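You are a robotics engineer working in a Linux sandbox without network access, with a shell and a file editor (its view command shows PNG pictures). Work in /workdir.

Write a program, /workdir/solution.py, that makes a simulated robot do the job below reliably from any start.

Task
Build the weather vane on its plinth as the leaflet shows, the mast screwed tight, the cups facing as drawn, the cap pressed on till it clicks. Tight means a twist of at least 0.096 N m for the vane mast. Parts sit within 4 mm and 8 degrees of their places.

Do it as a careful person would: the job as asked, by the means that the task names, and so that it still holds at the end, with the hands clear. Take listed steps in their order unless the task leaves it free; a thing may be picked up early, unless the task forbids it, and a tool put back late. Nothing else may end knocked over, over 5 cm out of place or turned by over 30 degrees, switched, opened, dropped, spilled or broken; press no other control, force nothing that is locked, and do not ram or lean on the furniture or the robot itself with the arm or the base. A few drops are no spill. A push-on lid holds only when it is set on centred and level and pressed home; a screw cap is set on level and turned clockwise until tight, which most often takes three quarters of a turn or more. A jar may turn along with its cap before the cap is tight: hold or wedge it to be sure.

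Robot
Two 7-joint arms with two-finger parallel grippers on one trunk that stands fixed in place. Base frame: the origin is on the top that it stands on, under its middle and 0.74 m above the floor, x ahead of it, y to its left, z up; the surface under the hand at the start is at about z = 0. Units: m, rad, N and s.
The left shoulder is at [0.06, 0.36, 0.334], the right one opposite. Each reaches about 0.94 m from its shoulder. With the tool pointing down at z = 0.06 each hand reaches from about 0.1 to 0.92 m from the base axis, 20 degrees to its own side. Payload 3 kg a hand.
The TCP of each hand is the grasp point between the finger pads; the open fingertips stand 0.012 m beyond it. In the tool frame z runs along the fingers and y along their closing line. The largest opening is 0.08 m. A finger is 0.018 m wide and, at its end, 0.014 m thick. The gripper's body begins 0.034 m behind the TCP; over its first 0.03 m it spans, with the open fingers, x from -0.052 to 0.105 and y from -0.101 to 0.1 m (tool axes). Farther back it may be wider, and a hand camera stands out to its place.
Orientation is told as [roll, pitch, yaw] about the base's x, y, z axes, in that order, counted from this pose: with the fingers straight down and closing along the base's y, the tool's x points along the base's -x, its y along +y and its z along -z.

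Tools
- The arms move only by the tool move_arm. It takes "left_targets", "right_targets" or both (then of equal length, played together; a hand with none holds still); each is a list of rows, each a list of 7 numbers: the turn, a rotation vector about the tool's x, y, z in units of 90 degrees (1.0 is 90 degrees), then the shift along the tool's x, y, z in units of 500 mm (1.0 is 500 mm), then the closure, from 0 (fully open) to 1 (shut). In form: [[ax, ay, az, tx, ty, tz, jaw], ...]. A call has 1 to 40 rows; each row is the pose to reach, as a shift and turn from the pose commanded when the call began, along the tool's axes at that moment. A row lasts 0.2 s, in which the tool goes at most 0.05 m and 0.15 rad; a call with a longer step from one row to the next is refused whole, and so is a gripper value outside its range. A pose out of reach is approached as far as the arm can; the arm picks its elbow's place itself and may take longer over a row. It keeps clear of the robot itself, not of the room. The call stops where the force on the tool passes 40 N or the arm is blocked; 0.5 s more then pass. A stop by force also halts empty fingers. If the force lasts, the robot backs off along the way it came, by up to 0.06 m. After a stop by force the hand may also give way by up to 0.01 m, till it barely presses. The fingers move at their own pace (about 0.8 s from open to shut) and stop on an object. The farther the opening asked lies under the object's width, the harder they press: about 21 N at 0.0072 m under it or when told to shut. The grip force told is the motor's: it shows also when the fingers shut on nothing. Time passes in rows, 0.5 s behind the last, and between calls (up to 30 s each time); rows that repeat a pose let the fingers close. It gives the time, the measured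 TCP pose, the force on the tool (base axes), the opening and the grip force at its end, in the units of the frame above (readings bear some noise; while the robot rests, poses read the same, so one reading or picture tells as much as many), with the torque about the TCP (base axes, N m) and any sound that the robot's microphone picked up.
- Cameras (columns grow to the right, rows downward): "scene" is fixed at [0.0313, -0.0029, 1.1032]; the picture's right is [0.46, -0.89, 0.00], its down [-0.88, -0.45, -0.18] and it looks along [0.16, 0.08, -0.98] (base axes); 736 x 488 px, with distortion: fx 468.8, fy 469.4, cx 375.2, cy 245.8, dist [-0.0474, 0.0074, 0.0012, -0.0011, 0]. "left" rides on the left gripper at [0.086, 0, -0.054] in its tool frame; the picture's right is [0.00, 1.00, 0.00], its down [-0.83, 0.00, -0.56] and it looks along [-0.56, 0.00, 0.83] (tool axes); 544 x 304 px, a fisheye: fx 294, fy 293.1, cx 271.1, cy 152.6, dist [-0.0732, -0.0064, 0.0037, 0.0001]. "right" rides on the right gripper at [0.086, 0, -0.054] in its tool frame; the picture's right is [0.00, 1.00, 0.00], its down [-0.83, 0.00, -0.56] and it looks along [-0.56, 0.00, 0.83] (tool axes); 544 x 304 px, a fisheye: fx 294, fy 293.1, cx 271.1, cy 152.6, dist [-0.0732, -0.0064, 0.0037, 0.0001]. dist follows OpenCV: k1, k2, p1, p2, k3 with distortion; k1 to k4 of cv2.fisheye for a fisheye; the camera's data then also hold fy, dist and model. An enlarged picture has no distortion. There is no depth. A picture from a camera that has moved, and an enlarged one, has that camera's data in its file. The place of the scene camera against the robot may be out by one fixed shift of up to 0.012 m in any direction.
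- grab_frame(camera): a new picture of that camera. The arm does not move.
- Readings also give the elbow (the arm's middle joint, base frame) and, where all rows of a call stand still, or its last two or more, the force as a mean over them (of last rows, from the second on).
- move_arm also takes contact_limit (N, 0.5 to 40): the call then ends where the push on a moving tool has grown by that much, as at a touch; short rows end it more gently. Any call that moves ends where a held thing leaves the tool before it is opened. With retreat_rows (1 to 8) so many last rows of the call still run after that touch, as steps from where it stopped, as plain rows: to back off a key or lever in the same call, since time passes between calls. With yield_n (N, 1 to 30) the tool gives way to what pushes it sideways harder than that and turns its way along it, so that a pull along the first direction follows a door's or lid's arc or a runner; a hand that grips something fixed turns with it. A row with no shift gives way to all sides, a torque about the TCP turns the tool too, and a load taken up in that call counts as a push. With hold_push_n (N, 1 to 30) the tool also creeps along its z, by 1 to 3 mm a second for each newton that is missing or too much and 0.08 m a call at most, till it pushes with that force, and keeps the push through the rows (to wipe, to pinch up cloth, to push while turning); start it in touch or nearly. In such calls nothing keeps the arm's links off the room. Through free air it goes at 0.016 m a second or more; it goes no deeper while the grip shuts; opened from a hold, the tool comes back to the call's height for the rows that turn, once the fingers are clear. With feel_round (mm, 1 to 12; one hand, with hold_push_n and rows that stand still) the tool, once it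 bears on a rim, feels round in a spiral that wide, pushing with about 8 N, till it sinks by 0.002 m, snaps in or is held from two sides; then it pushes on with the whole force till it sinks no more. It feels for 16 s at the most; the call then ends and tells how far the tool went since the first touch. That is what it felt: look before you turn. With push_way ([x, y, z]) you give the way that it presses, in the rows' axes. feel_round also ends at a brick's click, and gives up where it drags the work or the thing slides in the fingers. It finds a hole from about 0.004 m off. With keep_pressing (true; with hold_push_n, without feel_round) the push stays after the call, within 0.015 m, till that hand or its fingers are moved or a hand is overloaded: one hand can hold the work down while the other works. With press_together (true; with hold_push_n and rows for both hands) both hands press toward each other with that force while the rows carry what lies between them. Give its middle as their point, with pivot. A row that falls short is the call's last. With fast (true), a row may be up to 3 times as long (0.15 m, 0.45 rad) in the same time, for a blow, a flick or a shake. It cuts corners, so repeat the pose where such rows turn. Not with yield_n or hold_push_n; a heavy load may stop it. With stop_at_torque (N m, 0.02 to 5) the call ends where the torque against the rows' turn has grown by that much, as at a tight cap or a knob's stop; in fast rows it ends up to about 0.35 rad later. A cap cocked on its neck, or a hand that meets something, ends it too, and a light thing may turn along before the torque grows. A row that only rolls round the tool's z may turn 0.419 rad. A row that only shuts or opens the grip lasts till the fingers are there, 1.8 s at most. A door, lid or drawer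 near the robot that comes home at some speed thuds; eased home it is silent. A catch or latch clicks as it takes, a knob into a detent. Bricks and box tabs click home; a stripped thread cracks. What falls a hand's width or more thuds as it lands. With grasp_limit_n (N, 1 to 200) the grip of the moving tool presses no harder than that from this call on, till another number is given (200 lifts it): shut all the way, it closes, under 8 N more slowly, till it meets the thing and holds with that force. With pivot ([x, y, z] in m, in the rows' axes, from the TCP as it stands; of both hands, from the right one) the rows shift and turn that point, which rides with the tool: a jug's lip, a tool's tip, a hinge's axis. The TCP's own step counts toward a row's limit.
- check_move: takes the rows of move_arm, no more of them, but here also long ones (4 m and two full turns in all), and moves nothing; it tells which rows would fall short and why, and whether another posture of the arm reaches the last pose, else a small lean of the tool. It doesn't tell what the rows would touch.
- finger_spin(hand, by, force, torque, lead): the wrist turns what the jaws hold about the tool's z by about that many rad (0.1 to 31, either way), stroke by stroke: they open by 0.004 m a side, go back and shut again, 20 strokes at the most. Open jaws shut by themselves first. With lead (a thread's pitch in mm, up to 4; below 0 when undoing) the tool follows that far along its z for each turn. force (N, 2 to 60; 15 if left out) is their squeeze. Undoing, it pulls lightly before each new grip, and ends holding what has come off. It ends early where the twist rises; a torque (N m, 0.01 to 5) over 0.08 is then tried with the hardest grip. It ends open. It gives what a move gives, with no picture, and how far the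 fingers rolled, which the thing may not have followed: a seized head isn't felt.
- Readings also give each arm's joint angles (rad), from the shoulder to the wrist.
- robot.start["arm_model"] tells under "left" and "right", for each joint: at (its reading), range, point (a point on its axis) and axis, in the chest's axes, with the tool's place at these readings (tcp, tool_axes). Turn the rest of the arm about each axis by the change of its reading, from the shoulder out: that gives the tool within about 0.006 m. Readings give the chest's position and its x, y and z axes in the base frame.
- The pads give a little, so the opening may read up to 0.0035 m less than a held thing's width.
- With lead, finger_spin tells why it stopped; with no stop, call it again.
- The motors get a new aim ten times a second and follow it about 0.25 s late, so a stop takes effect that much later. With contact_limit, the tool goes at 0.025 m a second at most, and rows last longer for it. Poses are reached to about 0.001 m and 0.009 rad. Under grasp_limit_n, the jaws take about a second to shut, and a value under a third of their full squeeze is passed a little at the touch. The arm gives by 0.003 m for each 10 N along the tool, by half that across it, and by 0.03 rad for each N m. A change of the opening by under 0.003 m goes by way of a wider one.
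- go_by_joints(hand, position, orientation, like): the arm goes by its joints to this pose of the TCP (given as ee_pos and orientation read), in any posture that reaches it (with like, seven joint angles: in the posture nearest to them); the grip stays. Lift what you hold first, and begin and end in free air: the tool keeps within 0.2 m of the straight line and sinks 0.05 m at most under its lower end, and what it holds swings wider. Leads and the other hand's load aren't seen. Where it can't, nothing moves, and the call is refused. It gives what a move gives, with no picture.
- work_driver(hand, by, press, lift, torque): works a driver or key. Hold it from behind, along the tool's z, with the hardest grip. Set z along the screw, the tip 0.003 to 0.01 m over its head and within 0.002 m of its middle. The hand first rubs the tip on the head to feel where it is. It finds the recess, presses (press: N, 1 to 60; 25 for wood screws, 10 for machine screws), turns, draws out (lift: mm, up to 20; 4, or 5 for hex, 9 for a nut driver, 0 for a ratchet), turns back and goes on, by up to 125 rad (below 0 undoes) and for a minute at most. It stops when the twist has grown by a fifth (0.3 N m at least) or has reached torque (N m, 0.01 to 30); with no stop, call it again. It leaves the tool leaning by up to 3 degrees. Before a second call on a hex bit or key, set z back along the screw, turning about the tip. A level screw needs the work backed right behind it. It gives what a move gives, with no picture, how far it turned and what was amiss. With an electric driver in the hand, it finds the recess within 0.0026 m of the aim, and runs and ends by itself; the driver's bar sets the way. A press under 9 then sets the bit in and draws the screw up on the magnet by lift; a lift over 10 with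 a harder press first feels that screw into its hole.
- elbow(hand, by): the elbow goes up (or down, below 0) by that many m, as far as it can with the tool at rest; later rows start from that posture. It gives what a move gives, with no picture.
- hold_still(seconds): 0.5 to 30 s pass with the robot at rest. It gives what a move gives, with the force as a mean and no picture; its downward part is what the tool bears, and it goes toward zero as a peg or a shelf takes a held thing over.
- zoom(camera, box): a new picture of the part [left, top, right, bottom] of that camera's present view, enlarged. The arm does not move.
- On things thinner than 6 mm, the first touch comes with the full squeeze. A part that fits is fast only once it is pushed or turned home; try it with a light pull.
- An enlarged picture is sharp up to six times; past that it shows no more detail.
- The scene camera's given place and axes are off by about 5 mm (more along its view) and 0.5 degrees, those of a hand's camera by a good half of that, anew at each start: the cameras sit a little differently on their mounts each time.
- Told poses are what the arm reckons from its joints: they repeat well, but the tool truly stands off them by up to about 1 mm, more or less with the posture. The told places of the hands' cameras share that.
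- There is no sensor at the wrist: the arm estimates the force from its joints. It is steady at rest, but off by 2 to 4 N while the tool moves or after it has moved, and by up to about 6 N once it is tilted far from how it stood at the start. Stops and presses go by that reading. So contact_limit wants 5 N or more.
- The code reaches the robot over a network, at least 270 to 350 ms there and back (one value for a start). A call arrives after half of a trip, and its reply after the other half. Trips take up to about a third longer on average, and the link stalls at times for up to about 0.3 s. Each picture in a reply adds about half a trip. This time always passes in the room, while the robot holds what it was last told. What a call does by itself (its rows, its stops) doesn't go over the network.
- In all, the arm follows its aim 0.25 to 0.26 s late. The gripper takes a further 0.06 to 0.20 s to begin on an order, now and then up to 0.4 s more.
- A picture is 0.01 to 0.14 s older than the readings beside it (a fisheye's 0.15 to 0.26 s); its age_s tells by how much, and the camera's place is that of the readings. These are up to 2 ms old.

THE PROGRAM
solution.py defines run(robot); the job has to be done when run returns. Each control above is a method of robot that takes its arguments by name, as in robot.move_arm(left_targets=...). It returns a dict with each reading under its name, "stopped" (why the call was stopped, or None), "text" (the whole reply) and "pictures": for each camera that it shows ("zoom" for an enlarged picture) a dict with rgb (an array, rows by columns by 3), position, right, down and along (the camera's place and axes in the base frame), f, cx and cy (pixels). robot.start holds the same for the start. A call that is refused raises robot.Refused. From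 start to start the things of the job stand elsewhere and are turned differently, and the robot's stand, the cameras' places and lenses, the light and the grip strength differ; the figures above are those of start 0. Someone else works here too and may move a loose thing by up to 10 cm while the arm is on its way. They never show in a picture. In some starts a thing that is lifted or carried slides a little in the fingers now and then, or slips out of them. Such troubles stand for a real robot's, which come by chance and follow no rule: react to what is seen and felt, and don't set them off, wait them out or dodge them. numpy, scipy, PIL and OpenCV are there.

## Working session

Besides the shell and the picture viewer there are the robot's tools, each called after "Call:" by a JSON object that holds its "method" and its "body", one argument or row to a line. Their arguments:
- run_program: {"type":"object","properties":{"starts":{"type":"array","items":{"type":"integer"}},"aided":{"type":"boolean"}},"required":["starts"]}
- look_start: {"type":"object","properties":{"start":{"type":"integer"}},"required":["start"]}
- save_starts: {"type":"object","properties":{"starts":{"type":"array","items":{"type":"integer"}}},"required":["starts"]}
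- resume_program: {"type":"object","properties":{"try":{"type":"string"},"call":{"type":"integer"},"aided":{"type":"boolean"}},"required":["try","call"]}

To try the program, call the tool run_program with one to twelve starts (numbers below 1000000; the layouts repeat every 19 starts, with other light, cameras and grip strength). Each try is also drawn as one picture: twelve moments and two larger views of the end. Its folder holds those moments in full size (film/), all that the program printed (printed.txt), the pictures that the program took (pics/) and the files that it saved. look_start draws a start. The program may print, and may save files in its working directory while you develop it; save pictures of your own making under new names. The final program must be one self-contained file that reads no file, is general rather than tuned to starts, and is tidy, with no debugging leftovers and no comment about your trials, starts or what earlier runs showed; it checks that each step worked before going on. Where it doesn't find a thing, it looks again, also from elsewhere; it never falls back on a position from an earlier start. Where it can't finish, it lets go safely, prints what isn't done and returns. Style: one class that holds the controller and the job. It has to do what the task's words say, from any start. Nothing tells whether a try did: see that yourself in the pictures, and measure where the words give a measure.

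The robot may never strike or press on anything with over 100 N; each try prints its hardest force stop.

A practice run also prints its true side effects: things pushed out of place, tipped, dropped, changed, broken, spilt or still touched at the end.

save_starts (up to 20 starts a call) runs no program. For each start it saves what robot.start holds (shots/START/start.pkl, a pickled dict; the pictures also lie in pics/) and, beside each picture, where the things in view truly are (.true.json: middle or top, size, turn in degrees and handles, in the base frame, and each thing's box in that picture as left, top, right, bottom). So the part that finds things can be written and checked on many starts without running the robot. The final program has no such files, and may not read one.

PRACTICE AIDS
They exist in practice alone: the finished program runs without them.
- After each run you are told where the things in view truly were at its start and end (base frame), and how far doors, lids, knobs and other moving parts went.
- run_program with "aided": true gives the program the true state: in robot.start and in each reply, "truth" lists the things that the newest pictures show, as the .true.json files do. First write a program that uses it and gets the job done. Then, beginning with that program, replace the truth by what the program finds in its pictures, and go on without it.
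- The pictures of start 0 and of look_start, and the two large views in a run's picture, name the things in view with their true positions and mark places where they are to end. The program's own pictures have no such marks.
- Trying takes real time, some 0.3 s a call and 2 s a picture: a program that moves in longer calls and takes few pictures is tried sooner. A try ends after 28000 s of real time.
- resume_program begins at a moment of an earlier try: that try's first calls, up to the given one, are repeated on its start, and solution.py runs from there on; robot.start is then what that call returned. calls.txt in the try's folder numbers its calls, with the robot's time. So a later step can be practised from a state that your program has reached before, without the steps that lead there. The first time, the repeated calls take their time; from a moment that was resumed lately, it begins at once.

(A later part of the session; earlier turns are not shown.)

View /tmp/m.png

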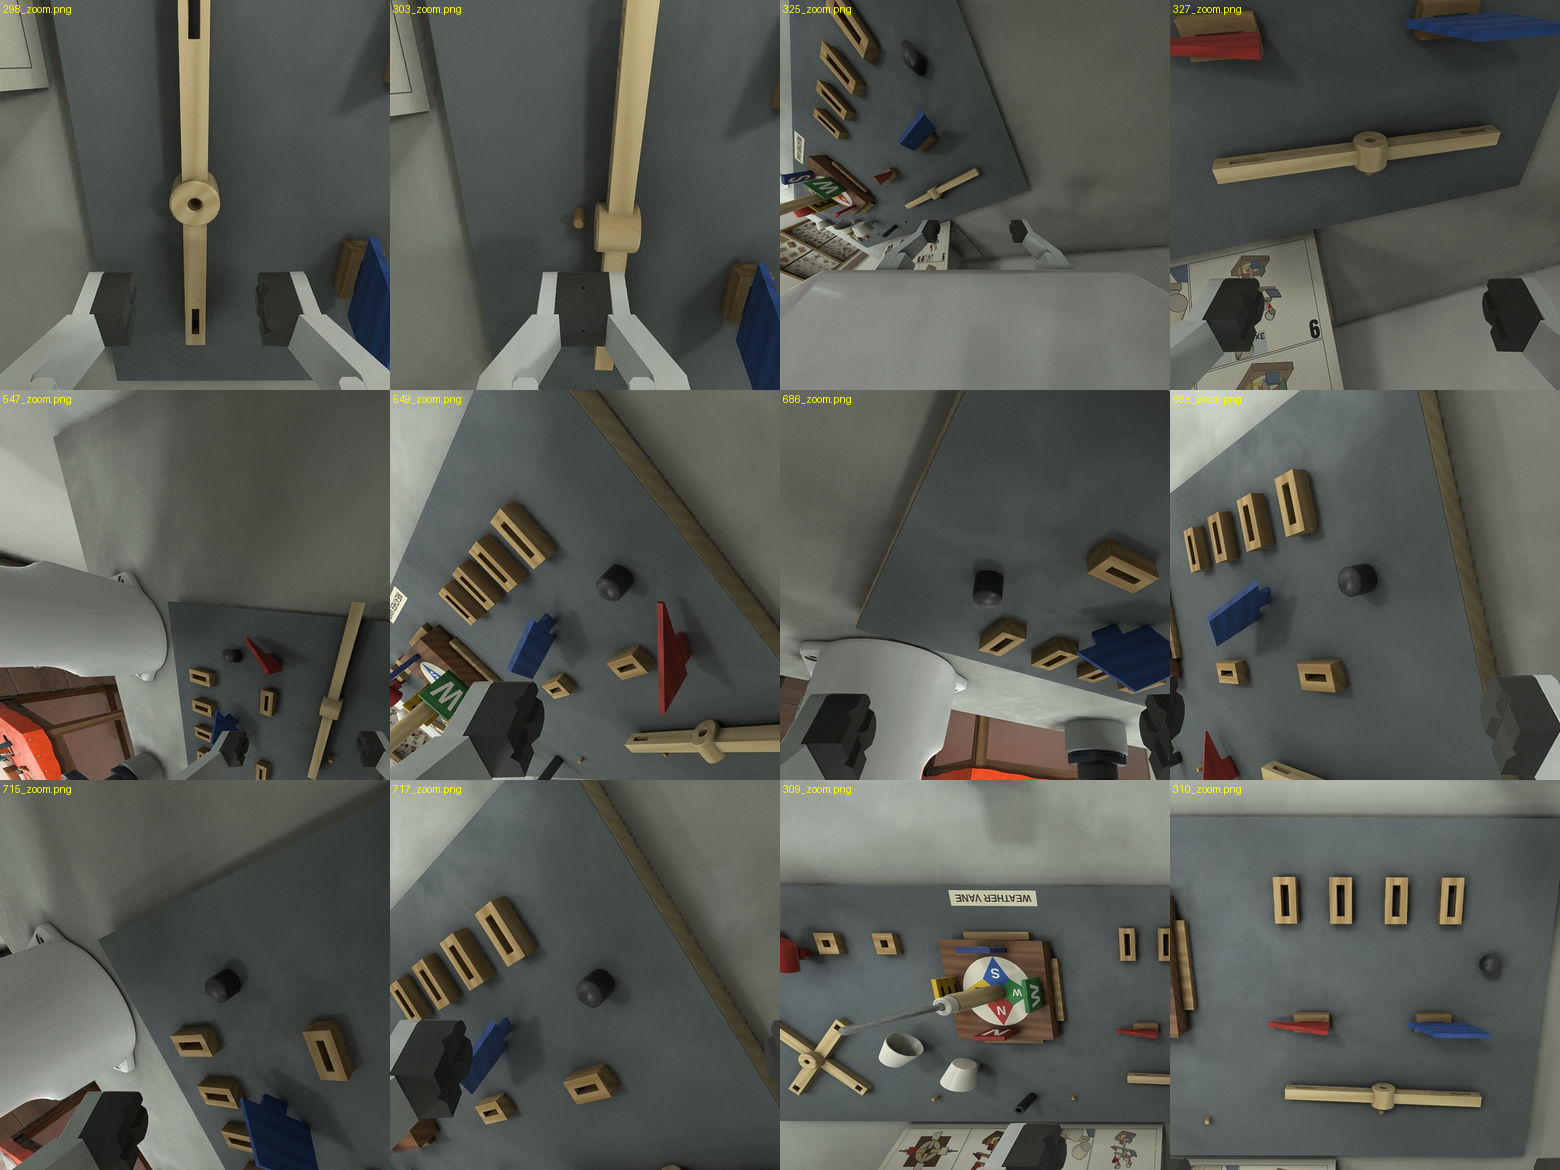

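```bash
cd /workdir && cat dev/p2_kit.py; cat dev/fake.py | cut -c1-200
```

```text
# ----------------------------------------------------------------------------------------------------- the kit

HALF, FULL = range(0, 91, 10), range(0, 360, 15)
RESCUE = 3


def grips(points, closing, width, cost=0.0, leans=range(-90, 91, 10), back=0):
    """Tool poses that put the middle of the pads on the points, leaning about the closing line by so many degrees."""
    down = X if closing is Z else unit(closing * closing[2] - Z)
    result = []
    for point, lean, side in itertools.product(points, leans, (1, -1)):
        along = rot(closing * np.radians(lean)) @ down
        turn = np.stack([np.cross(side * closing, along), side * closing, along], 1)
        T = pose((point - (3 + back) * along) * MM, turn)
        result.append(Record(T=T, width=width * MM, cost=cost, doubt=0.0, flat=False))
    return result


def edge_grips(point, closing, width, thickness, cost=RESCUE):
    """Grips on the edges of a plate that lies flat, with the fingertips just short of what it lies on.

    Leaning fingers touch it with their corners only, which gives a poor hold on a thin plate.
    """
    leans = [way * lean for way in (1, -1) for lean in (35, 45, 55, 70, 90, 110, 130)]
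    result = grips([point], closing, width, cost, leans)
    for grip in result:
        across, _, along = grip.T[:3, :3].T
        side = np.sign(along[1])
        shift = -9 * (along + across * np.clip(2 * side * across[1], -1, 1))
        shift[1] = side * (thickness / 2 - 1 - 9 * (abs(along[1]) + abs(across[1])))
        grip.T, grip.flat = shifted(grip.T, shift * MM), True
        grip.doubt = 3.0 * (thickness < 5 and abs(along[1]) < 0.99)
    return result


def turns(count, flips=False):
    """The poses in which a part looks the same; one that flips turns over about the height given."""
    result = [yawed(k * 2 * PI / count) for k in range(count)]
    return result + [pose(Z * 2 * flips * MM, rot(X * PI)) @ T for T in result] if flips else result


def part_model(solids, marks=(), same=(np.eye(4),), rests=(-Z,), peg=0, grips=(), spacing=5, dyed=None):
    """A part's model.  Its stances are, for each way to rest, the turns about the upright that look unlike."""
    m = model(solids, marks, spacing, same=same, rests=unit(np.array(rests)), peg=peg * MM, grips=grips, stances=[])
    m.dyed, m.body = m.solids[:dyed], part_model(solids[:-1]) if peg else m
    for rest in m.rests:
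        alike = sum(rest @ T[:3, :3] @ rest > 0.99 for T in same)
        yaws = np.radians(np.arange(0, 360 / alike, 5 if m.radius > 0.06 else 15)) if alike < 12 else [0]
        m.stances.append([rot(Z * yaw) @ aligning(rest, -Z) for yaw in yaws])
    return m


def bores(height):
    return [(ring(4.2, height + 0.01), Z), (ring(4.2, -0.01), -Z)]


def tab(length, width, depth):
    return np.concatenate([box(length, width, (1.1 - depth, 0.2)), box(length - 1.6, width - 1.6, (-depth, 0))])


def cone_of_cup(*profile):
    return lathe(*profile) @ rot(Y * PI / 2).T + 25 * Z


def build_kit():
    """The parts.  Each has its origin where it rests on its seat, and z up as built.

    `peg` is how far it reaches into its seat, and `rests` are its own directions that can point down on a table.
    A grip that costs as much as RESCUE only serves to move a part to a better place.
    """
    rose = [(np.array([a + (0.4,), b + (0.4,)]), Z) for a, b in
            (((0, 0), (17.2, 17.2)), ((17.2, 17.2), (45, 0)), ((17.2, -17.2), (45, 0)))]
    return {
        'plinth': part_model(
            [box(130, 130, (-24.5, 0)), lathe((3, 0), (3, 10.3), (2.1, 11.2))],
            [(ring(45.2, 0.4, 96), Z)] + around(rose + [hole(53, 6.4, 26.4, 0)], 4), same=turns(4), spacing=7),
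        'mast': part_model(
            [drum(10, 0, 84.5, 0.8), lathe((3, 84.5), (3, 190.5), (2, 192))],
            same=turns(12), rests=[-Z, X], spacing=4, dyed=1,
            grips=grips([(0, 0, 173)], Y, 6, leans=[0]) + grips([(0, 0, 72)], Y, 20, 1.5)
            + grips([(0, 0, 20)], Y, 20, RESCUE, (60, 90, 120)) + grips([(0, 0, 130)], Y, 6, RESCUE, (60, 90, 120))),
        'tile': part_model(
            [box(40, 6, (0, 36), 1.1), tab(26, 6, 11)], same=turns(2), rests=[-Z, Y, X, Z], peg=11,
            grips=grips([(0, 0, 25)], X, 40, 0.3) + grips([(x, 0, 26) for x in (-9, 9)], Y, 6)
            + grips([(13, 0, 3)], Y, 6, RESCUE, FULL)
            + edge_grips((0, 0, 25), X, 40, 6, 1.5) + edge_grips((0, 0, 12.5), Z, 47, 6)),
        'bead': part_model(
            [drum(9, 0, 14, 1.5)], bores(14), same=turns(12, 7), rests=[-Z, X],
            grips=grips([(0, 0, 11)], Y, 18, 0, HALF) + grips([(0, 0, 7)], Y, 18, 0.5, HALF, 2)
            + grips([(0, 0, 7)], Z, 14, RESCUE, (0, 15), 2)),
        'shaft': part_model(
            [box(200, 12, (5, 16)), drum(12, 0, 20, 1)],
            [hole(80, 20.5, 4.5, 16), hole(-80, 20.5, 4.5, 16)] + bores(20), same=turns(2), rests=[-Z, Y, Z],
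            grips=grips([(0, 0, 12)], Y, 24) + grips([(x, 0, 12) for x in (-60, 60)], Y, 12, RESCUE)),
        'fin': part_model(
            [plate([(-30, 0), (26, 0), (4, 38), (-45, 38)], 4), tab(20, 4, 10)], peg=10,
            rests=[-Z, Y, -Y, Z, (-0.43, 0, -0.9), (-0.93, 0, -0.37), (0.87, 0, 0.5)],
            grips=grips([(-3, 0, 23)], Y, 4) + grips([(-9, 0, 27)], Y, 4, 0.6) + grips([(-25, 0, 29)], Y, 4, 2)
            + grips([(-22, 0, 6), (12, 0, 6)], Y, 4, RESCUE, FULL)
            + edge_grips((-15, 0, 22), np.array([0.9, 0, 0.436]), 47, 4, 1.5) + edge_grips((-2, 0, 14), Z, 48, 4)),
        'head': part_model(
            [plate([(-18, 0), (42, 0), (42, 1.7), (-18, 32)], 4), tab(20, 4, 10)], peg=10,
            rests=[-Z, Y, -Y, -X, (0.45, 0, 0.89), (0.29, 0, -0.96)],
            grips=grips([(-3, 0, 15)], Y, 4) + grips([(-7, 0, 18)], Y, 4, 0.4) + grips([(-10, 0, 21)], Y, 4, 1)
            + grips([(-3, 0, 0), (25, 0, 5)], Y, 4, RESCUE, FULL)
            + edge_grips((12, 0, 4), X, 60, 4) + edge_grips((-11, 0, 11), Z, 42, 4)),
        'spacer': part_model(
            [drum(7, 0, 42, 0.5)], bores(42), same=turns(12, 21), rests=[-Z, X],
            grips=grips([(0, 0, 37)], Y, 14, 0, HALF) + grips([(0, 0, 28)], Y, 14, 0.5, HALF, 3)
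            + grips([(0, 0, 21)], Z, 42, RESCUE, (0, 15), 3)),
        'cross': part_model(
            [box(152, 16, (0, 10)), box(16, 152, (0, 10)), drum(12, 0, 22, 1)],
            around([hole(66, 8.4, 8.4, 10)], 4) + bores(22), same=turns(4), rests=[-Z, Z],
            grips=grips([(0, 0, 21)], unit(X + Y), 24) + grips([(0, 0, 21)], Y, 24)
            + grips([(50, 0, 7)], Y, 16, RESCUE)),
        'cup': part_model(
            [cone_of_cup((14, -16), (21, 16), (20.1, 16.6)), box(14, 14, (0, 10)), tab(8, 8, 9)], peg=9,
            rests=[-Z, X, -X, (-0.21, 0.91, -0.36), (-0.21, -0.91, -0.36), (-0.21, 0, 0.98)],
            grips=grips([(0, 0, 25)], X, 33, 0.7, range(-170, 181, 10), back=14)
            + [grip for roll in (0, -0.35, 0.35, -0.7, 0.7)
               for grip in grips([(-6, 0, 25)], rot(X * roll) @ Y, 36, abs(roll), range(-135, 136, 15))]
            + [grip for roll in (-1.2, 1.2) for grip in grips([(17, 0, 25)], rot(X * roll) @ Y, 42, RESCUE, FULL)]),
        'cap': part_model(
            [lathe((9, 0), (9, 14.5), (7.5, 16.2), (5, 17.4), (1, 18))], same=turns(12), rests=[-Z, X, Z],
            grips=grips([(0, 0, 13)], Y, 18, 0, HALF) + grips([(0, 0, 10)], Y, 18, 0.5, range(0, 140, 10), 2)
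            + grips([(0, 0, 9)], Z, 18, RESCUE, (0, 15), 2)),
    }


KIT = build_kit()

# What stands round the plinth, counted from the board's top under its middle: the board with its label, the table near
# it, points on the leaflet that leans behind it, and how much room the arms have ahead and to the left.
PLINTH_HEIGHT, BOARD_HEIGHT = 24.5 * MM, 19 * MM
BOARD = model([box((-132, 210), 836, (-19, 0))], spacing=50)
BOARD_RIM = np.concatenate([np.linspace(a, b, 100) for a, b in BOARD.ends if a[2] == b[2] == 0])
LABEL = model([box((-126, -104), 112, (0, 0.5))], spacing=50)
TABLE = model([box((-230, 215), 1120, (-38, -19))], spacing=100)
LEAFLET = np.array([(0.235 + z / 4, y, z) for z in np.arange(-0.01, 0.26, 0.015) for y in np.linspace(-0.22, 0.22, 31)])
ROOM = np.array([0.415, 0.635])

# The edges of a fully open finger that its own hand's camera sees, in the tool's frame.
FINGER_EDGES = np.array([[(9, 43, -6.2), (9, 48, -6.2)], [(-9, 41.5, -5.95), (-9, 47.5, -5.95)],
                         [(-8, 48.56, -6), (8, 48.56, -6)], [(9, 49.4, -5), (9, 49.36, 6)],
                         [(9, 54.35, -5), (9, 54.24, 6)], [(9, 42, 8.9), (9, 52, 8.9)],
                         [(-9, 48.28, -7), (-9, 53.44, -17)], [(9, 56.02, -7), (9, 64.79, -20)],
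                         [(9, 48.28, -7), (9, 56.92, -20)]])
OPEN_FINGERS = model([], [(edge * (1, side, 1), unit(X - Z)) for edge in FINGER_EDGES for side in (1, -1)])


@functools.lru_cache(maxsize=None)
def hand_model(opening):
    """The hand as boxes in the tool's frame, for an opening in whole millimetres."""
    half = opening / 2
    fingers = [box(18, (half, half + 14.5), (-6, 12)), box(20, (half + 8, half + 22), (-20, -6)),
               box(22, (half + 6, half + 27), (-34, -20))]
    body = [box(40, 202, (-50, -34)), box(52, 206, (-100, -50)), box(44, 206, (-150, -100)), box(88, 88, (-160, -108)),
            box((-53, -26), 34, (-80, -42)), box((72, 92), 32, (-60, -41)), box((68, 108), 32, (-82, -50)),
            box((25, 70), 16, (-104, -63))]
    m = model(fingers + [finger * (1, -1, 1) for finger in fingers] + body, spacing=8)
    m.boxes = np.array([bounds(solid) for solid in m.solids])
    return m


def bounds(points):
    """The middle and the half sizes of the box round the points."""
    return (points.min(0) + points.max(0)) / 2, (points.max(0) - points.min(0)) / 2

"""kinematic stand-in for the robot: checks planning offline (no pictures)"""
import sys,json
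src=''.join(open(f'/workdir/dev/{p}.py').read() for p in('p1_geom','p2_kit','p3_fit','p4_arm','p5_find','p6_job','harness'))
exec(compile(src,'all','exec'))
class Fake:
    class Refused(Exception): pass
    def __init__(s,n):
        s.start=pickle.load(open(f'/workdir/shots/{n}/start.pkl','rb'))
        tr=json.load(open(f'/workdir/shots/{n}/pics/000_scene.true.json')); tr=tr if isinstance(tr,list) else tr['things']
        for h in('left','right'):
            try: t2=json.load(open(f'/workdir/shots/{n}/pics/000_{h}.true.json')); tr+=[t for t in(t2 if isinstance(t2,list) else t2['things']) if not any(t['centre']==u['centre'] for u in tr)]
            except FileNotFoundError: pass
        if n==6: tr.append(dict(name='wind cup',centre=[0.241,-0.487,0.024],yaw=-178.0,tilt=168))
        s.start['truth']=tr
        s.r={k:v for k,v in s.start.items()}; s.r['text']=''; s.r['stopped']=None; s.arm={h:make_arm(s.start['arm_model'][h],np.array([0,0,.334])) for h in('left','right')}; s.n=0
    def put(s,h,T,q):
        s.r[h+'_ee_pos']=T[:3,3].round(5).tolist(); s.r[h+'_orientation']=Rotation.from_matrix(T[:3,:3]@TOOL_DOWN).as_euler('xyz').round(5).tolist(); s.r[h+'_joint angles']=list(q); return dict(s.r)
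    def go_by_joints(s,hand,position,orientation,like):
        s.r['clock']+=1.5+np.abs(np.array(like)-s.r[hand+'_joint angles']).max()*1.2; s.n+=1
        return s.put(hand,pose(position,Rotation.from_euler('xyz',orientation).as_matrix()@TOOL_DOWN),like)
    def move_arm(s,**k):
        h='left' if 'left_targets' in k else 'right'; row=np.array(k[h+'_targets'][-1]); assert len(k[h+'_targets'])<=40
        T=pose(s.r[h+'_ee_pos'],Rotation.from_euler('xyz',s.r[h+'_orientation']).as_matrix()@TOOL_DOWN)@pose(row[3:6]*.5,rot(row[:3]*PI/2))
        s.r[h+'_opening']=0.08*(1-row[6]) if row[6]<1 else s.width; s.r['clock']+=1+0.2*len(k[h+'_targets'])
        q,c=inverse(s.arm[h],T,np.array(s.r[h+'_joint angles']))
        if not np.isfinite(c[0]): print('   ?? move out of planned reach',h,T[:3,3].round(3),q.round(2))
        return dict(s.put(h,T,q[0]),text='click' if k.get('contact_limit')==14 else '')
    def finger_spin(s,**k): return dict(s.r,stopped=None,text='',**{'fingers rolled':min(k['by'],9)})
class Off(Dev):
    def save(s): pass
    def zoom(s,*a): return Record()
    def calibrate(s,hand): hand.calibrated=True
    def inspect(s,*a): return True
    def watch(s,*a): return True
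    def feel(s,*a): return 0
    def survey(s):
        s.overview(True)
        if s.plinth.T is None:
            th=[from_truth(t) for t in s.robot.start['truth'] if t['name'] in NAMES]; cups=[t for t in th if t.name=='cup']; cups[RED].colour='red'
            yc=[t for t in th if t.name=='mast'][0].T[1,3]+0.14
            s.plinth.T=pose([0.305,yc-0.005,0.0435]); s.board.T=pose([0.305,yc-0.005,0.019]); s.walls=s.board.T[:2,3]+ROOM
            for p in s.parts:
                t=next(t for t in th if (t.name,t.colour)==(p.name,p.colour)); th=[x for x in th if x is not t]; p.T=t.T
                if t.tilt>30:
                    R=rot(Z*heading(t.T[:3,0]))@aligning(p.model.rests[3 if t.tilt<80 else 2 if t.tilt<100 else 5],-Z)@yawed(PI*0)[:3,:3]; c=apply(t.T,p.model.middle)-R@p.model.middle; c[2]=s.ground(c
        grid=apply(s.board.T,[(x,y,0) for x in np.arange(-0.09,0.171,0.01) for y in np.arange(-0.37,0.371,0.01)])
        pts=np.concatenate([apply(t.T,t.model.points) for t in s.known()])
        s.free=grid[cdist(grid[:,:2],pts[:,:2]).min(1)>0.025]
        if s.pins is None: s.pins=as_balls(np.array([p.T[:3,3] for p in s.parts if not p.model.peg])+Z*0.009,3*MM)
        yc=s.board.T[1,3]+0.005; hs=[box(30,30,(9,9))+(245,yc/MM+y,19) for y in(-150,-225,-300,-375)]+[box(44,18,(9,9))+(245,yc/MM+y,19) for y in(165,215,265,315)]+[box(16,36,(9,9))+(360,yc/MM+y,19) f
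        hs=np.concatenate(hs)*MM; s.free=s.free[cdist(s.free[:,:2],hs[:,:2]).min(1)>0.018]
        s.fixtures=np.concatenate([s.stand,s.pins,as_balls(hs),as_balls(apply(s.board.T,LEAFLET),0.008),as_balls(apply(s.board.T,BOARD_RIM-Z*4*MM))]); s.unsure=False
    def go_to(s,o):
        s.robot.width=o.grip.width; super().go_to(o)
        if o.seat: print(f"->{getattr(o.seat.base,'name','board'):6s} tilt {np.degrees(angle(o.T[:3,2],-Z)):.0f} c{o.cost:.1f} drop{o.drop*1e3:.0f} t{s.reading['clock']:.0f} j{s.robot.n} cpu{time.proc
        else: print(f"  {o.part.name:6s}{o.part.colour:7s}{o.hand.name[0]} w{o.grip.width*1e3:.0f} tilt {np.degrees(angle(o.T[:3,2],-Z)):.0f} c{o.cost:.1f}",end=' ')
RED=0
if __name__=='__main__':
  os.chdir('/tmp')
  for n in map(int,sys.argv[1:]):
    print('start',n); d=Off(Fake(n)); d.c0=time.process_time()
    try: d.build()
    except StopIteration: print('no truth')
    print('END',n,'t%.0f'%d.reading['clock'],'cpu%.0f'%(time.process_time()-d.c0),'j',d.robot.n)
```

```bash
cd /workdir && sed -n 766,902p dev/p6_job.py; grep -n "^def " dev/p5_find.py dev/p3_fit.py
```

```text
    def calibrate(self, hand):
        """Finds how the camera sits on the hand from its view of the open fingers."""
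        views = [self.look(hand, apply(hand.T, (0, side * 0.05, -0.003)), 0.028) for side in (1, -1)]
        fingers = Record(model=OPEN_FINGERS, T=hand.T, pivot=hand.mount[:3, 3], slack=slack(5, 0.35, 0.35))
        fit(views, [fingers])
        if fingers.match > 0.75:
            hand.mount, hand.calibrated = inv(fingers.T) @ hand.T @ hand.mount, True

    def overview(self, first):
        """Enlarged pictures of the board from above by both hands; after the first ones, from somewhere else."""
        views = []
        for hand in self.hands:
            ahead, aside = (0, 0) if first else self.random.uniform((-0.02, -0.08), (0.12, 0.08))
            T = pose((0.31 + ahead, self.board.T[1, 3] + hand.side * (0.24 + aside), 0.365),
                     TOOL_DOWN @ rot(Y * (0.3 + 2 * ahead)))
            self.open(hand, 0.08)
            self.travel(hand, T, inverse(hand.arm, T)[0][0])
        for hand in self.hands:
            if not hand.calibrated:
                self.calibrate(hand)
            views += [self.zoom(hand, (left, 10, left + 220, 230)) for left in (40, 162, 284) if hand.calibrated]
        return views

    def survey(self):
        """Finds the loose parts anew.  It looks again from elsewhere for one that is missing or had a mishap."""
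        views, found = [], []
        sought = sorted((part for part in self.parts if not part.built),
                        key=lambda part: -norm(bounds(np.concatenate(part.model.dyed))[1]) + (part.colour == 'black'))
        last_seen = [Record(**vars(part)) for part in sought
                     if part.T is not None and not part.doubtful and part is not self.suspect]
        for attempt, needed in enumerate((0.55, 0.45, 0.4, 0.35)):
            views += self.overview(first=attempt == 0)
            if views and (self.plinth.T is not None or self.find_plinth(views)):
                self.sort_out(views, found, wide=attempt > 0)
                for part in sought:
                    if not among(part, found) and (attempt or part is not self.suspect):
                        found += [part] * self.find_part(views, part, found, last_seen, needed, thorough=attempt > 0)
                if len(found) == len(sought):
                    break
        if self.plinth.T is None:
            raise RuntimeError('the plinth is not to be seen')
        for part in sought:
            if not among(part, found):
                part.T = None
        self.map_board(views)
        for part in found:
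            if part.doubtful and not part.built:
                self.look_closer(part, [other for other in found if other is not part])
        self.unsure, self.suspect = False, None

    def look_closer(self, part, found):
        """Finds how a part lies from nearby and from two sides, trying every way in which it can rest."""
        target, views = apply(part.T, part.model.middle), []
        hand = max(self.hands, key=lambda hand: hand.side * target[1])
        for _ in range(2):
            last = unit((target - (hand.T @ hand.mount)[:3, 3]) * (1, 1, 0))
            self.view_from_aside(hand, target, self.known(part), [self.robot_balls(hand.other, hand.other.q)],
                                 lambda sights: 4 * (sights @ last) ** 2 + 6 * (sights[:, 2] + 0.6) ** 2)
            views.append(self.look(hand, target, part.model.radius + 0.08))
            self.sort_out(views[-1:], found, wide=True)
        best = find(views, part, self.known(part) + self.hand_models(), self.ground, [part.T], thorough=True, count=24)
        if best.score > 0.35 and norm(apply(best.T, part.model.middle) - target) < part.model.radius:
            part.T, part.handy, part.doubtful = best.T, None, False

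    def sort_out(self, views, found, wide):
        """Classifies the pixels, sees how the arrow and the rotor stand, and blots out all that is known."""
        for view in views:
            classify(view, self.board, wide)
        built = [part for part in self.parts if part.built]
        for base in built:
            if base.spins and not wide:
                self.find_turn(views, base)
        for view, thing in itertools.product(views, self.hand_models() + built + found):
            blot(view, thing)
        for view in views:
            blot(view, Record(model=LABEL, T=self.board.T))

    def find_turn(self, views, base):
        riders = [part for part in self.parts if part is base or (part.built and part.seat.base is base)]

        def belief(turn):
            T = base.T @ yawed(turn) @ inv(base.T)
            return np.mean([agreement(views, Record(model=part.model, colour=part.colour, T=T @ part.T))[0]
                            for part in riders]) - 0.02 * abs(turn)

        self.carry(base, base.T @ yawed(max(np.radians(np.arange(-180, 180, 4)), key=belief)))
        self.accept(self.measure(views, base, SWAYING))

    def find_plinth(self, views):
        """Finds the plinth, and north by the colours of the compass on it."""
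        for view in views:
            classify(view, self.board)
        best = find(views, self.plinth, self.hand_models(), lambda point: self.board.T[2, 3])
        if best.score < 0.3:
            return False
        point = part_model([box((14, 32), 10, (0, 0.5))])
        self.plinth.T = levelled(max((best.T @ same for same in self.plinth.model.same), key=lambda T: sum(
            agreement(views, Record(model=point, colour=colour, T=T @ yawed(k * PI / 2)))[0]
            for k, colour in enumerate(COMPASS))))
        self.board.T = yawed(wrap(heading(best.T[:3, 0]), PI / 2), best.T[:3, 3] - Z * PLINTH_HEIGHT)
        self.walls = self.board.T[:2, 3] + ROOM
        return True

    def find_part(self, views, part, found, last_seen, needed, thorough):
        others = [thing for thing in self.known() if thing.built] + found + self.hand_models()
        alike = [other.T for other in last_seen if (other.name, other.colour) == (part.name, part.colour)]
        best = find(views, part, others, self.ground, alike, [self.place(part.seat)] * part.seat.base.built, thorough)
        if best.score < needed:
            return False
        if part.T is None or gap_between(part.model, part.T, best.T) > 6 * MM:
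            part.handy = None
        part.T, part.spot, part.doubtful = best.T, None, thorough and best.score < 0.75
        if self.sits(part):
            part.built, part.T = True, shifted(self.place(part.seat), Z * part.seat.proud)
        for view in views:
            blot(view, part)
        return True

    def map_board(self, views):
        """Notes the bare places on the board, its low wooden holders and pins, and the leaflet behind it."""
        grid = apply(self.board.T, np.mgrid[-0.09:0.171:0.01, -0.37:0.371:0.01, :1].reshape(3, -1).T)
        bare, holders = np.zeros(len(grid), bool), [np.zeros((0, 3))]
        for view in views:
            empty = cv2.erode(np.uint8(view.maps['board'] > 0.3) & view.open, np.ones((25, 25)), borderValue=0)
            bare |= cv2.remap(empty, np.float32(project(view, grid))[None], None, cv2.INTER_NEAREST)[0] > 0
            wood = cv2.erode(np.uint8(view.maps['wood'] > 0.5) & view.open, RIM[:5, :5])
            holders.append(back_project(view, np.argwhere(wood[::4, ::4])[:, ::-1] * 4, self.floor + 0.01))
        holders = np.unique((np.concatenate(holders) / (5 * MM)).round(), axis=0) * 5 * MM
        holders = holders[lies_over(self.board, holders)] * (1, 1, 0) + Z * (self.floor + 0.009)
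        if self.pins is None:  # a part with a bore is laid out on a pin
            places = [part.T[:3, 3] for part in self.known(self.plinth) if not part.model.peg]
            self.pins = as_balls(np.reshape(places, (-1, 3)) + Z * 0.009, 3 * MM)
        self.free = grid[bare]
        self.fixtures = np.concatenate([self.stand, self.pins, as_balls(holders),
                                        as_balls(apply(self.board.T, LEAFLET), 0.008),
                                        as_balls(apply(self.board.T, BOARD_RIM - Z * 4 * MM))])

dev/p5_find.py:14:def lies_over(thing, points):
dev/p5_find.py:20:def outlined(view, region):
dev/p5_find.py:31:def classify(view, board, wide=False):
dev/p5_find.py:52:def cover(view, T, solids):
dev/p5_find.py:64:def window(image, corner, size):
dev/p5_find.py:69:def blot(view, thing):
dev/p5_find.py:75:def overlap(view, colour, mask, corner, reach=(0, 0)):
dev/p5_find.py:86:def agreement(views, thing):
dev/p5_find.py:97:def showing(m, turn):
dev/p5_find.py:102:def guesses(view, thing, ground, count):
dev/p5_find.py:131:def tumbled(views, thing, start):
dev/p5_find.py:145:def gap_between(m, first, second):
dev/p5_find.py:150:def find(views, thing, others, ground, last_seen=(), seats=(), thorough=False, count=3):
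dev/p3_fit.py:5:def camera_pose(picture):
dev/p3_fit.py:9:def make_view(rgb, T, f, cx, cy):
dev/p3_fit.py:15:def project(view, points):
dev/p3_fit.py:20:def back_project(view, pixels, height):
dev/p3_fit.py:25:def hidden(eye, points, things, grow=-0.15 * MM):
dev/p3_fit.py:44:def edge_points(view, thing, others=(), count=350):
dev/p3_fit.py:67:def edge_strength(view, pixels, normals, reach):
dev/p3_fit.py:79:def nearest_edge(strength, expected, spread):
dev/p3_fit.py:92:def fit(views, things, others=(), search=True):
dev/p3_fit.py:141:def sample_step(J, strength):
```

```bash
cd /workdir && sed -n 84,200p dev/p5_find.py; sed -n 20,160p dev/p3_fit.py
```

```text
def agreement(views, thing):
    """How well the colours in the views bear out a thing's pose (0 to 1), and in how many views' worth it shows."""
    middle, inside, shown = apply(thing.T, thing.model.middle), 0, 0
    for view in views:
        margin = 1.5 * view.f * thing.model.radius / norm(middle - view.T[:3, 3])
        if (np.abs(project(view, middle) - view.size / 2) < view.size / 2 + margin).all():
            silhouette = cover(view, thing.T, thing.model.dyed)
            inside, shown = np.add((inside, shown), overlap(view, thing.colour, *silhouette))
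    return inside / (shown + 0.1), shown


def showing(m, turn):
    """The model of what shows of a resting part: if it stands, its peg may be in a holder."""
    return m.body if turn[2, 2] > 0.9 else m


def guesses(view, thing, ground, count):
    """For each patch of the thing's colour and each way to rest, so many poses that explain the patch best."""
    m = thing.model
    middle, half = bounds(np.concatenate(m.dyed))

    def resting(pixel, stance):
        point = back_project(view, pixel, 0.04)
        for _ in range(2):
            point = back_project(view, pixel, ground(point) + ((middle - m.corners) @ stance[2]).max())
        return point

    patches = cv2.morphologyEx(np.uint8(view.maps[thing.colour] > 0.5) & view.open, cv2.MORPH_CLOSE, RIM[:5, :5])
    for left, top, width, height, area in cv2.connectedComponentsWithStats(patches)[2][1:]:
        centre = np.array([left + width / 2, top + height / 2])
        span = 2 * norm(half) * view.f / norm(back_project(view, centre, 0.02) - view.T[:3, 3])
        for stances in m.stances if np.hypot(width, height) > 0.3 * span else ():
            point, solids, scored = resting(centre, stances[0]), showing(m, stances[0]).dyed, []
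            for stance in stances:
                mask, corner = cover(view, pose(point - stance @ middle, stance), solids)
                if area > 0.25 * mask.sum():
                    reach = np.abs(np.subtract(mask.shape[::-1], (width + 12, height + 12))) // 2 + 4
                    inside, shown = overlap(view, thing.colour, mask, corner, reach)
                    _, score, _, at = cv2.minMaxLoc(inside / np.maximum(shown, 0.7))
                    scored.append((score, centre + at - reach, stance))
            for score, pixel, stance in heapq.nlargest(count, scored, key=lambda item: item[0]):
                if score > 0.3:
                    yield pose(resting(pixel, stance) - stance @ middle, stance)


def tumbled(views, thing, start):
    """The poses near a given one, but turned any way, that suit the colours best: for a thing that leans on others."""
    def placed(T):
        return Record(model=thing.model, colour=thing.colour, T=T)

    random, best = np.random.default_rng(0), [start]
    views = heapq.nlargest(5, views, key=lambda view: agreement([view], placed(start))[1] * random.uniform(0.7, 1))
    for count, shift, turn in (150, 10, 0), (900, 2, 2), (400, 4, 0.3), (300, 2.5, 0.15), (300, 1.2, 0.07):
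        twists = random.normal(0, [shift * MM] * 3 + [turn] * 3, (count, 6))
        best += [twisted(T, twist, apply(T, thing.model.middle)) for T, twist in zip(itertools.cycle(best), twists)]
        best = heapq.nlargest(8, best, key=lambda T: agreement(views, placed(T))[0])
    return best


def gap_between(m, first, second):
    """How far two poses of a model differ: the least shift of a corner that takes one to the other."""
    return min(norm(apply(first @ same, m.corners[::7]) - apply(second, m.corners[::7])).max() for same in m.same)


def find(views, thing, others, ground, last_seen=(), seats=(), thorough=False, count=3):
    """The best pose of a thing in the views by colours and edges, as a record with a score."""
    def candidate(T, leeway=None):
        return Record(model=showing(thing.model, T), colour=thing.colour, T=T, slack=leeway)

    def belief(T):
        return agreement(views, candidate(T))[0] * (1 if T[2, 2] > 0.9 else 0.9)

    def sources():
        yield last_seen, 1.15
        poses = [*seats, *(T for view in views for T in guesses(view, thing, ground, count))]
        yield poses, 1
        if thorough and poses:
            yield tumbled(views, thing, max(poses, key=belief)), 0.9

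    best, enough = Record(score=0), 0.7 if thorough else 0.6
    for poses, trust in sources():
        tried = []
        for T in sorted(poses, key=belief, reverse=True):
            if len(tried) >= count ** 2 or belief(T) < max(0.25, 0.8 * best.score):
                break
            if all(gap_between(thing.model, T, other) > 2 * MM + 0.1 * thing.model.radius for other in tried):
                tried.append(T)
                for leeway, share in (slack(2.5, 0.4, 6, 1), trust), (slack(3, 5, 6, 3), 0.8):
                    trial = candidate(T, leeway)
                    fit([view for view in views if agreement([view], trial)[1] > 0.2], [trial], others)
                    trial.score = share * trial.match * belief(trial.T)
                    best = max(best, trial, key=lambda trial: trial.score)
                    if best.score > enough:
                        break
        if best.score > enough:
            break
    return best
def back_project(view, pixels, height):
    rays = np.insert((np.asarray(pixels, float) - view.centre) / view.f, 2, 1, axis=-1) @ view.T[:3, :3].T
    return view.T[:3, 3] + rays * (height - view.T[2, 3]) / rays[..., 2:]


def hidden(eye, points, things, grow=-0.15 * MM):
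    """Which of the points the things hide from the eye."""
    result = np.zeros(len(points), bool)
    for thing in things:
        back = inv(thing.T)
        start, local = apply(back, eye), apply(back, points)
        rays = unit(local - start)
        near = np.flatnonzero(norm(np.cross(thing.model.middle - start, rays)) < thing.model.radius + grow)
        for planes in thing.model.planes if len(near) else ():
            height = planes[:, :3] @ start + planes[:, 3] - grow
            if height.max() < 0.02:  # the camera's own housing
                continue
            rate = (local[near] - start) @ planes[:, :3].T
            cut = -height / np.where(np.abs(rate) < 1e-12, 1e-12, rate)
            enter = np.where(rate < 0, cut, 0).max(1)
            result[near] |= enter < np.where(rate >= 0, cut, 1).min(1).clip(max=1)
    return result


def edge_points(view, thing, others=(), count=350):
    """Points on the visible edges of a thing: their places, pixels, and the edges' normals in the picture."""
    m, eye = thing.model, view.T[:3, 3]
    facing = np.einsum('ek,ejk->ej', unit(apply(inv(thing.T), eye) - m.ends.mean(1)), m.normals)
    outline = (facing[:, 0] > 0) != (facing[:, 1] > 0)
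    chosen = outline | (m.sharp & (facing.min(1) > 0.08))
    ends = apply(thing.T, m.ends[chosen])
    pixels = project(view, ends)
    lengths = norm(pixels[:, 1] - pixels[:, 0]).clip(1e-6, 3000)
    lengths /= np.sqrt(np.maximum(1, lengths / 40))  # a long straight edge tells less than its length suggests
    total = np.cumsum(lengths)
    stations = np.arange(1.0, total[-1], max(2.0, total[-1] / (3 * count))) if len(total) else np.zeros(0)
    index = np.searchsorted(total, stations)
    share = ((total[index] - stations) / lengths[index])[:, None]
    points = ends[index, 0] * share + ends[index, 1] * (1 - share)
    normals = unit(pixels[index, 1] - pixels[index, 0])[:, ::-1] * (1, -1)
    at = project(view, points)
    keep = np.flatnonzero((at > 4).all(1) & (at < view.size - 5).all(1) & ((points - eye) @ view.T[:3, 2] > 0.02))
    keep = keep[~hidden(eye, points[keep], [thing]) & ~hidden(eye, points[keep], others, 0.2 * MM)]
    keep = keep[np.linspace(0, len(keep) - 1, min(count, len(keep))).astype(int)]
    return points[keep], at[keep], normals[keep]


def edge_strength(view, pixels, normals, reach):
    """How marked an edge is (0 to 1) at each whole-pixel step along the normals."""
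    steps = np.arange(-reach - 1, reach + 2)[None, :, None]
    profile = 0
    for side in (-1.5, 0, 1.5):
        grid = (pixels + side * normals[:, ::-1] * (1, -1))[:, None] + steps * normals[:, None]
        profile = profile + cv2.remap(view.smooth, grid.astype(np.float32), None, cv2.INTER_LINEAR,
                                      borderMode=cv2.BORDER_REPLICATE) / 3
    slope = norm(profile[:, 2:] - profile[:, :-2]) / (profile[:, 1:-1].mean(2) + 40)
    return slope / (slope + 0.08)


def nearest_edge(strength, expected, spread):
    """The offset and strength of the edge that best suits the expected offset, for each point."""
    reach = strength.shape[1] // 2
    left, middle, right = strength[:, :-2], strength[:, 1:-1], strength[:, 2:]
    slopes = [s / (1 - s) for s in (left, middle, right)]
    offsets = np.arange(1 - reach, reach) + np.clip(
        0.5 * (slopes[0] - slopes[2]) / (slopes[0] - 2 * slopes[1] + slopes[2] - 1e-9), -0.5, 0.5)
    peaks = np.where((middle >= left) & (middle > right) & (middle > 0.2), middle, 0)
    best = (peaks ** 2 * np.exp(-0.5 * ((offsets - expected[:, None]) / spread) ** 2)).argmax(1)
    rows = np.arange(len(best))
    return offsets[rows, best], peaks[rows, best]


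def fit(views, things, others=(), search=True):
    """Moves the things so that their edges lie on those in the views.

    thing.slack and view.slack (None for a fixed camera) tell how far each may be off, as a shift and a turn along
    its `axes` or those of the base.  Each thing gets its new pose T and its `match`, the share of its edges found.
    """
    movers = list(things) + [view for view in views if view.slack is not None]
    scales = block_diag(*(np.kron(np.eye(2), getattr(mover, 'axes', np.eye(3))) * mover.slack for mover in movers))
    first = [mover.T for mover in movers]
    pivots = [apply(thing.T, getattr(thing, 'pivot', thing.model.middle)) for thing in things]
    pivots += [pivots[0]] * (len(movers) - len(things))
    state = np.zeros(len(scales))
    for stage in range(0 if search else 1, 4):
        rows, samples, owners = [], [], []
        for view, (k, thing) in itertools.product(views, enumerate(things)):
            points, pixels, normals = edge_points(view, thing, [t for t in (*things, *others) if t is not thing])
            if not len(points):
                continue
            depth = (points - view.T[:3, 3]) @ view.T[:3, 2]
            lean = -((pixels - view.centre) * normals).sum(1, keepdims=True) / view.f
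            gain = np.hstack([normals, lean]) @ view.T[:3, :3].T * (view.f / depth)[:, None]
            row = np.zeros((len(points), len(state)))
            for j, mover in enumerate(movers):
                if mover is thing or mover is view:
                    lever = points - pivots[j] - (scales @ state)[6 * j:6 * j + 3]
                    row[:, 6 * j:6 * j + 6] = np.hstack([gain, np.cross(lever, gain)]) * (1 if j == k else -1)
            rows.append(row @ scales)
            samples.append((view, pixels, normals, np.maximum(0.6, 0.08 * MM * view.f / depth)))
            owners.append(np.full(len(points), k))
        if not rows:
            for thing in things:
                thing.match = 0.0
            return
        J, owners, noise = np.concatenate(rows), np.concatenate(owners), np.concatenate([s[3] for s in samples])
        reach = int(np.clip(2.5 * np.percentile(norm(J), 90), 8, 110)) if stage == 0 else 10
        strength = np.concatenate([edge_strength(*sample[:3], reach) for sample in samples])
        step = sample_step(J, strength) if stage == 0 else np.zeros(len(state))
        for spread in (3.5, 2.5, 2.0, 1.5) if stage < 2 else (2.0, 1.5):
            offsets, peaks = nearest_edge(strength, J @ step, spread * noise[:, None] / 0.6)
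            weights = peaks ** 2 / (1 + ((offsets - J @ step) / (spread * noise)) ** 2) ** 2 / (8 * noise ** 2)
            step = np.linalg.solve(J.T * weights @ J + np.eye(len(state)), J.T @ (weights * offsets) - state)
        state += step
        for j, mover in enumerate(movers):
            mover.T = twisted(first[j], (scales @ state)[6 * j:6 * j + 6], pivots[j])
    found = (np.abs(offsets - J @ step) < 2.5 * noise) * np.clip((peaks - 0.15) / 0.2, 0, 1)
    for k, thing in enumerate(things):
        thing.match = float(found[owners == k].mean()) if k in owners else 0.0


def sample_step(J, strength):
    """The step (in units of the slack) that puts the most points on edges, by sampling from coarse to fine."""
    random = np.random.default_rng(0)
    every = max(1, len(J) // 350)
    J, strength = J[::every].astype(np.float32), strength[::every].astype(np.float32)
    reach = strength.shape[1] // 2
    base = np.arange(len(J))[:, None] * strength.shape[1] + reach
    best, width = np.zeros((1, J.shape[1])), 1.0
    scale = np.median(norm(J))
    while True:
        blur = max(1.0, 0.3 * width * scale)
        span = 2 * int(blur / 2) + 1
        wide = cv2.GaussianBlur(cv2.dilate(strength, np.ones((1, span))), (0, 0), blur, sigmaY=0.01).ravel()
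        trials = np.concatenate([best, best[random.integers(len(best), size=1500)]
                                 + width * random.standard_normal((1500, J.shape[1]))])
        offsets = np.rint(J @ trials.T.astype(np.float32)).astype(int).clip(-reach, reach)
        scores = wide[base + offsets].mean(0) - 0.002 * (trials ** 2).sum(1)
        best = trials[np.argsort(-scores)[:40]]
        if width * scale < 2:
            return best[0]
```

```bash
cd /workdir; cat dev/tmp/audit.py | cut -c1-260; echo ------; cat dev/tmp/wt3.py | cut -c1-260; echo -----; cat runs/029_start110/pics/236_zoom.json | cut -c1-600; ls runs/029_start110/pics | head -20 | tr '\n' ' '
```

```text
exec(open('/workdir/dev/replay.py').read())
class A(Off):
    def go_to(s,o): s.robot.width=o.grip.width; Dev.go_to(s,o)
    def pick(s,o):
        p=o.part; balls=s.surroundings(p); n=[]
        if not p.spot:
            for h in s.hands:
                pk=allok(s.pickings(h,p,p.model.grips,balls)); us=[g for g in p.model.grips if any(x.grip is g for x in pk)]
                st=allok(s.settings(h,p,us,p.seat,balls,4.5*MM)); gs={id(x.grip) for x in st}
                n.append(f"{sum(id(x.grip) in gs for x in pk)}/{len(st)}")
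        print(f"{p.name}{'*' if p.spot else ''} {'+'.join(n)}",end=' | ',flush=True); super().pick(o)
    def best_way(s,parts,g,roll=0):
        print(f"[{parts[0].name} {[len([o for p in parts for o in allok(s.pickings(h,p,g(p),s.surroundings(p)))]) for h in s.hands]}]",end=' '); return super().best_way(parts,g,roll)
    def true_up(s,*parts): s.best_way(parts,lambda part:[grip for grip in part.model.grips if grip.cost<RESCUE])
os.chdir('/tmp')
for n in map(int,sys.argv[1:]):
    print('start',n,end=': '); d=A(Fake(n)); d.c0=0; d.build()
------
import sys
args=sys.argv[1:]; sys.argv=['x']
src=open('/workdir/dev/tmp/wt2.py').read()
a=src.index('def variants'); b=src.index('for n in map')
new='''def variants(d,hand,part,ks):
    d.queue=list(ks); got=[]; acc=d.accept
    d.look=lambda h,*a: d.zoom(h,None)
    d.accept=lambda t: (got.append(t),acc(t))[1]
    c=time.process_time(); VaneBuilder.watch(d,hand,part); del d.accept; c=time.process_time()-c
    got=got[len(got)//2:]
    print(ks[0],part.name,' '.join(f'{t.thing.name} {t.match:.2f}' for t in got),(apply(inv(d.place(part.seat))@part.T,-Z*part.model.peg)/MM+Z*part.model.peg/MM).round(1),'cpu %.1f'%c)
    return [(got[0].match,got[-1].match,np.zeros(3))]*4
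'''
tail=src[b:].replace('sys.argv[1:]','args').replace("pairs[:4]","pairs[:20 if name=='cap' else 4]")
tail=re.sub(r"            print\(n,ks\[0\].*\n","",tail) if 0 else '\n'.join(l for l in tail.split('\n') if not l.startswith('            print(n,ks[0]'))
exec(src[:a]+new+tail)
-----
{"position": [0.3121, 0.2967, 0.0794], "right": [0.9036, 0.0993, -0.4168], "down": [0.4264, -0.1124, 0.8976], "along": [0.0423, -0.9887, -0.1438], "f": 1442.2, "cx": 384.3, "cy": 227.6, "age_s": 0.232}
000_left.json 000_left.png 000_right.json 000_right.png 000_scene.json 000_scene.png 003_zoom.json 003_zoom.png 004_zoom.json 004_zoom.png 006_zoom.json 006_zoom.png 007_zoom.json 007_zoom.png 008_zoom.json 008_zoom.png 009_zoom.json 009_zoom.png 010_zoom.json 010_zoom.png 
```

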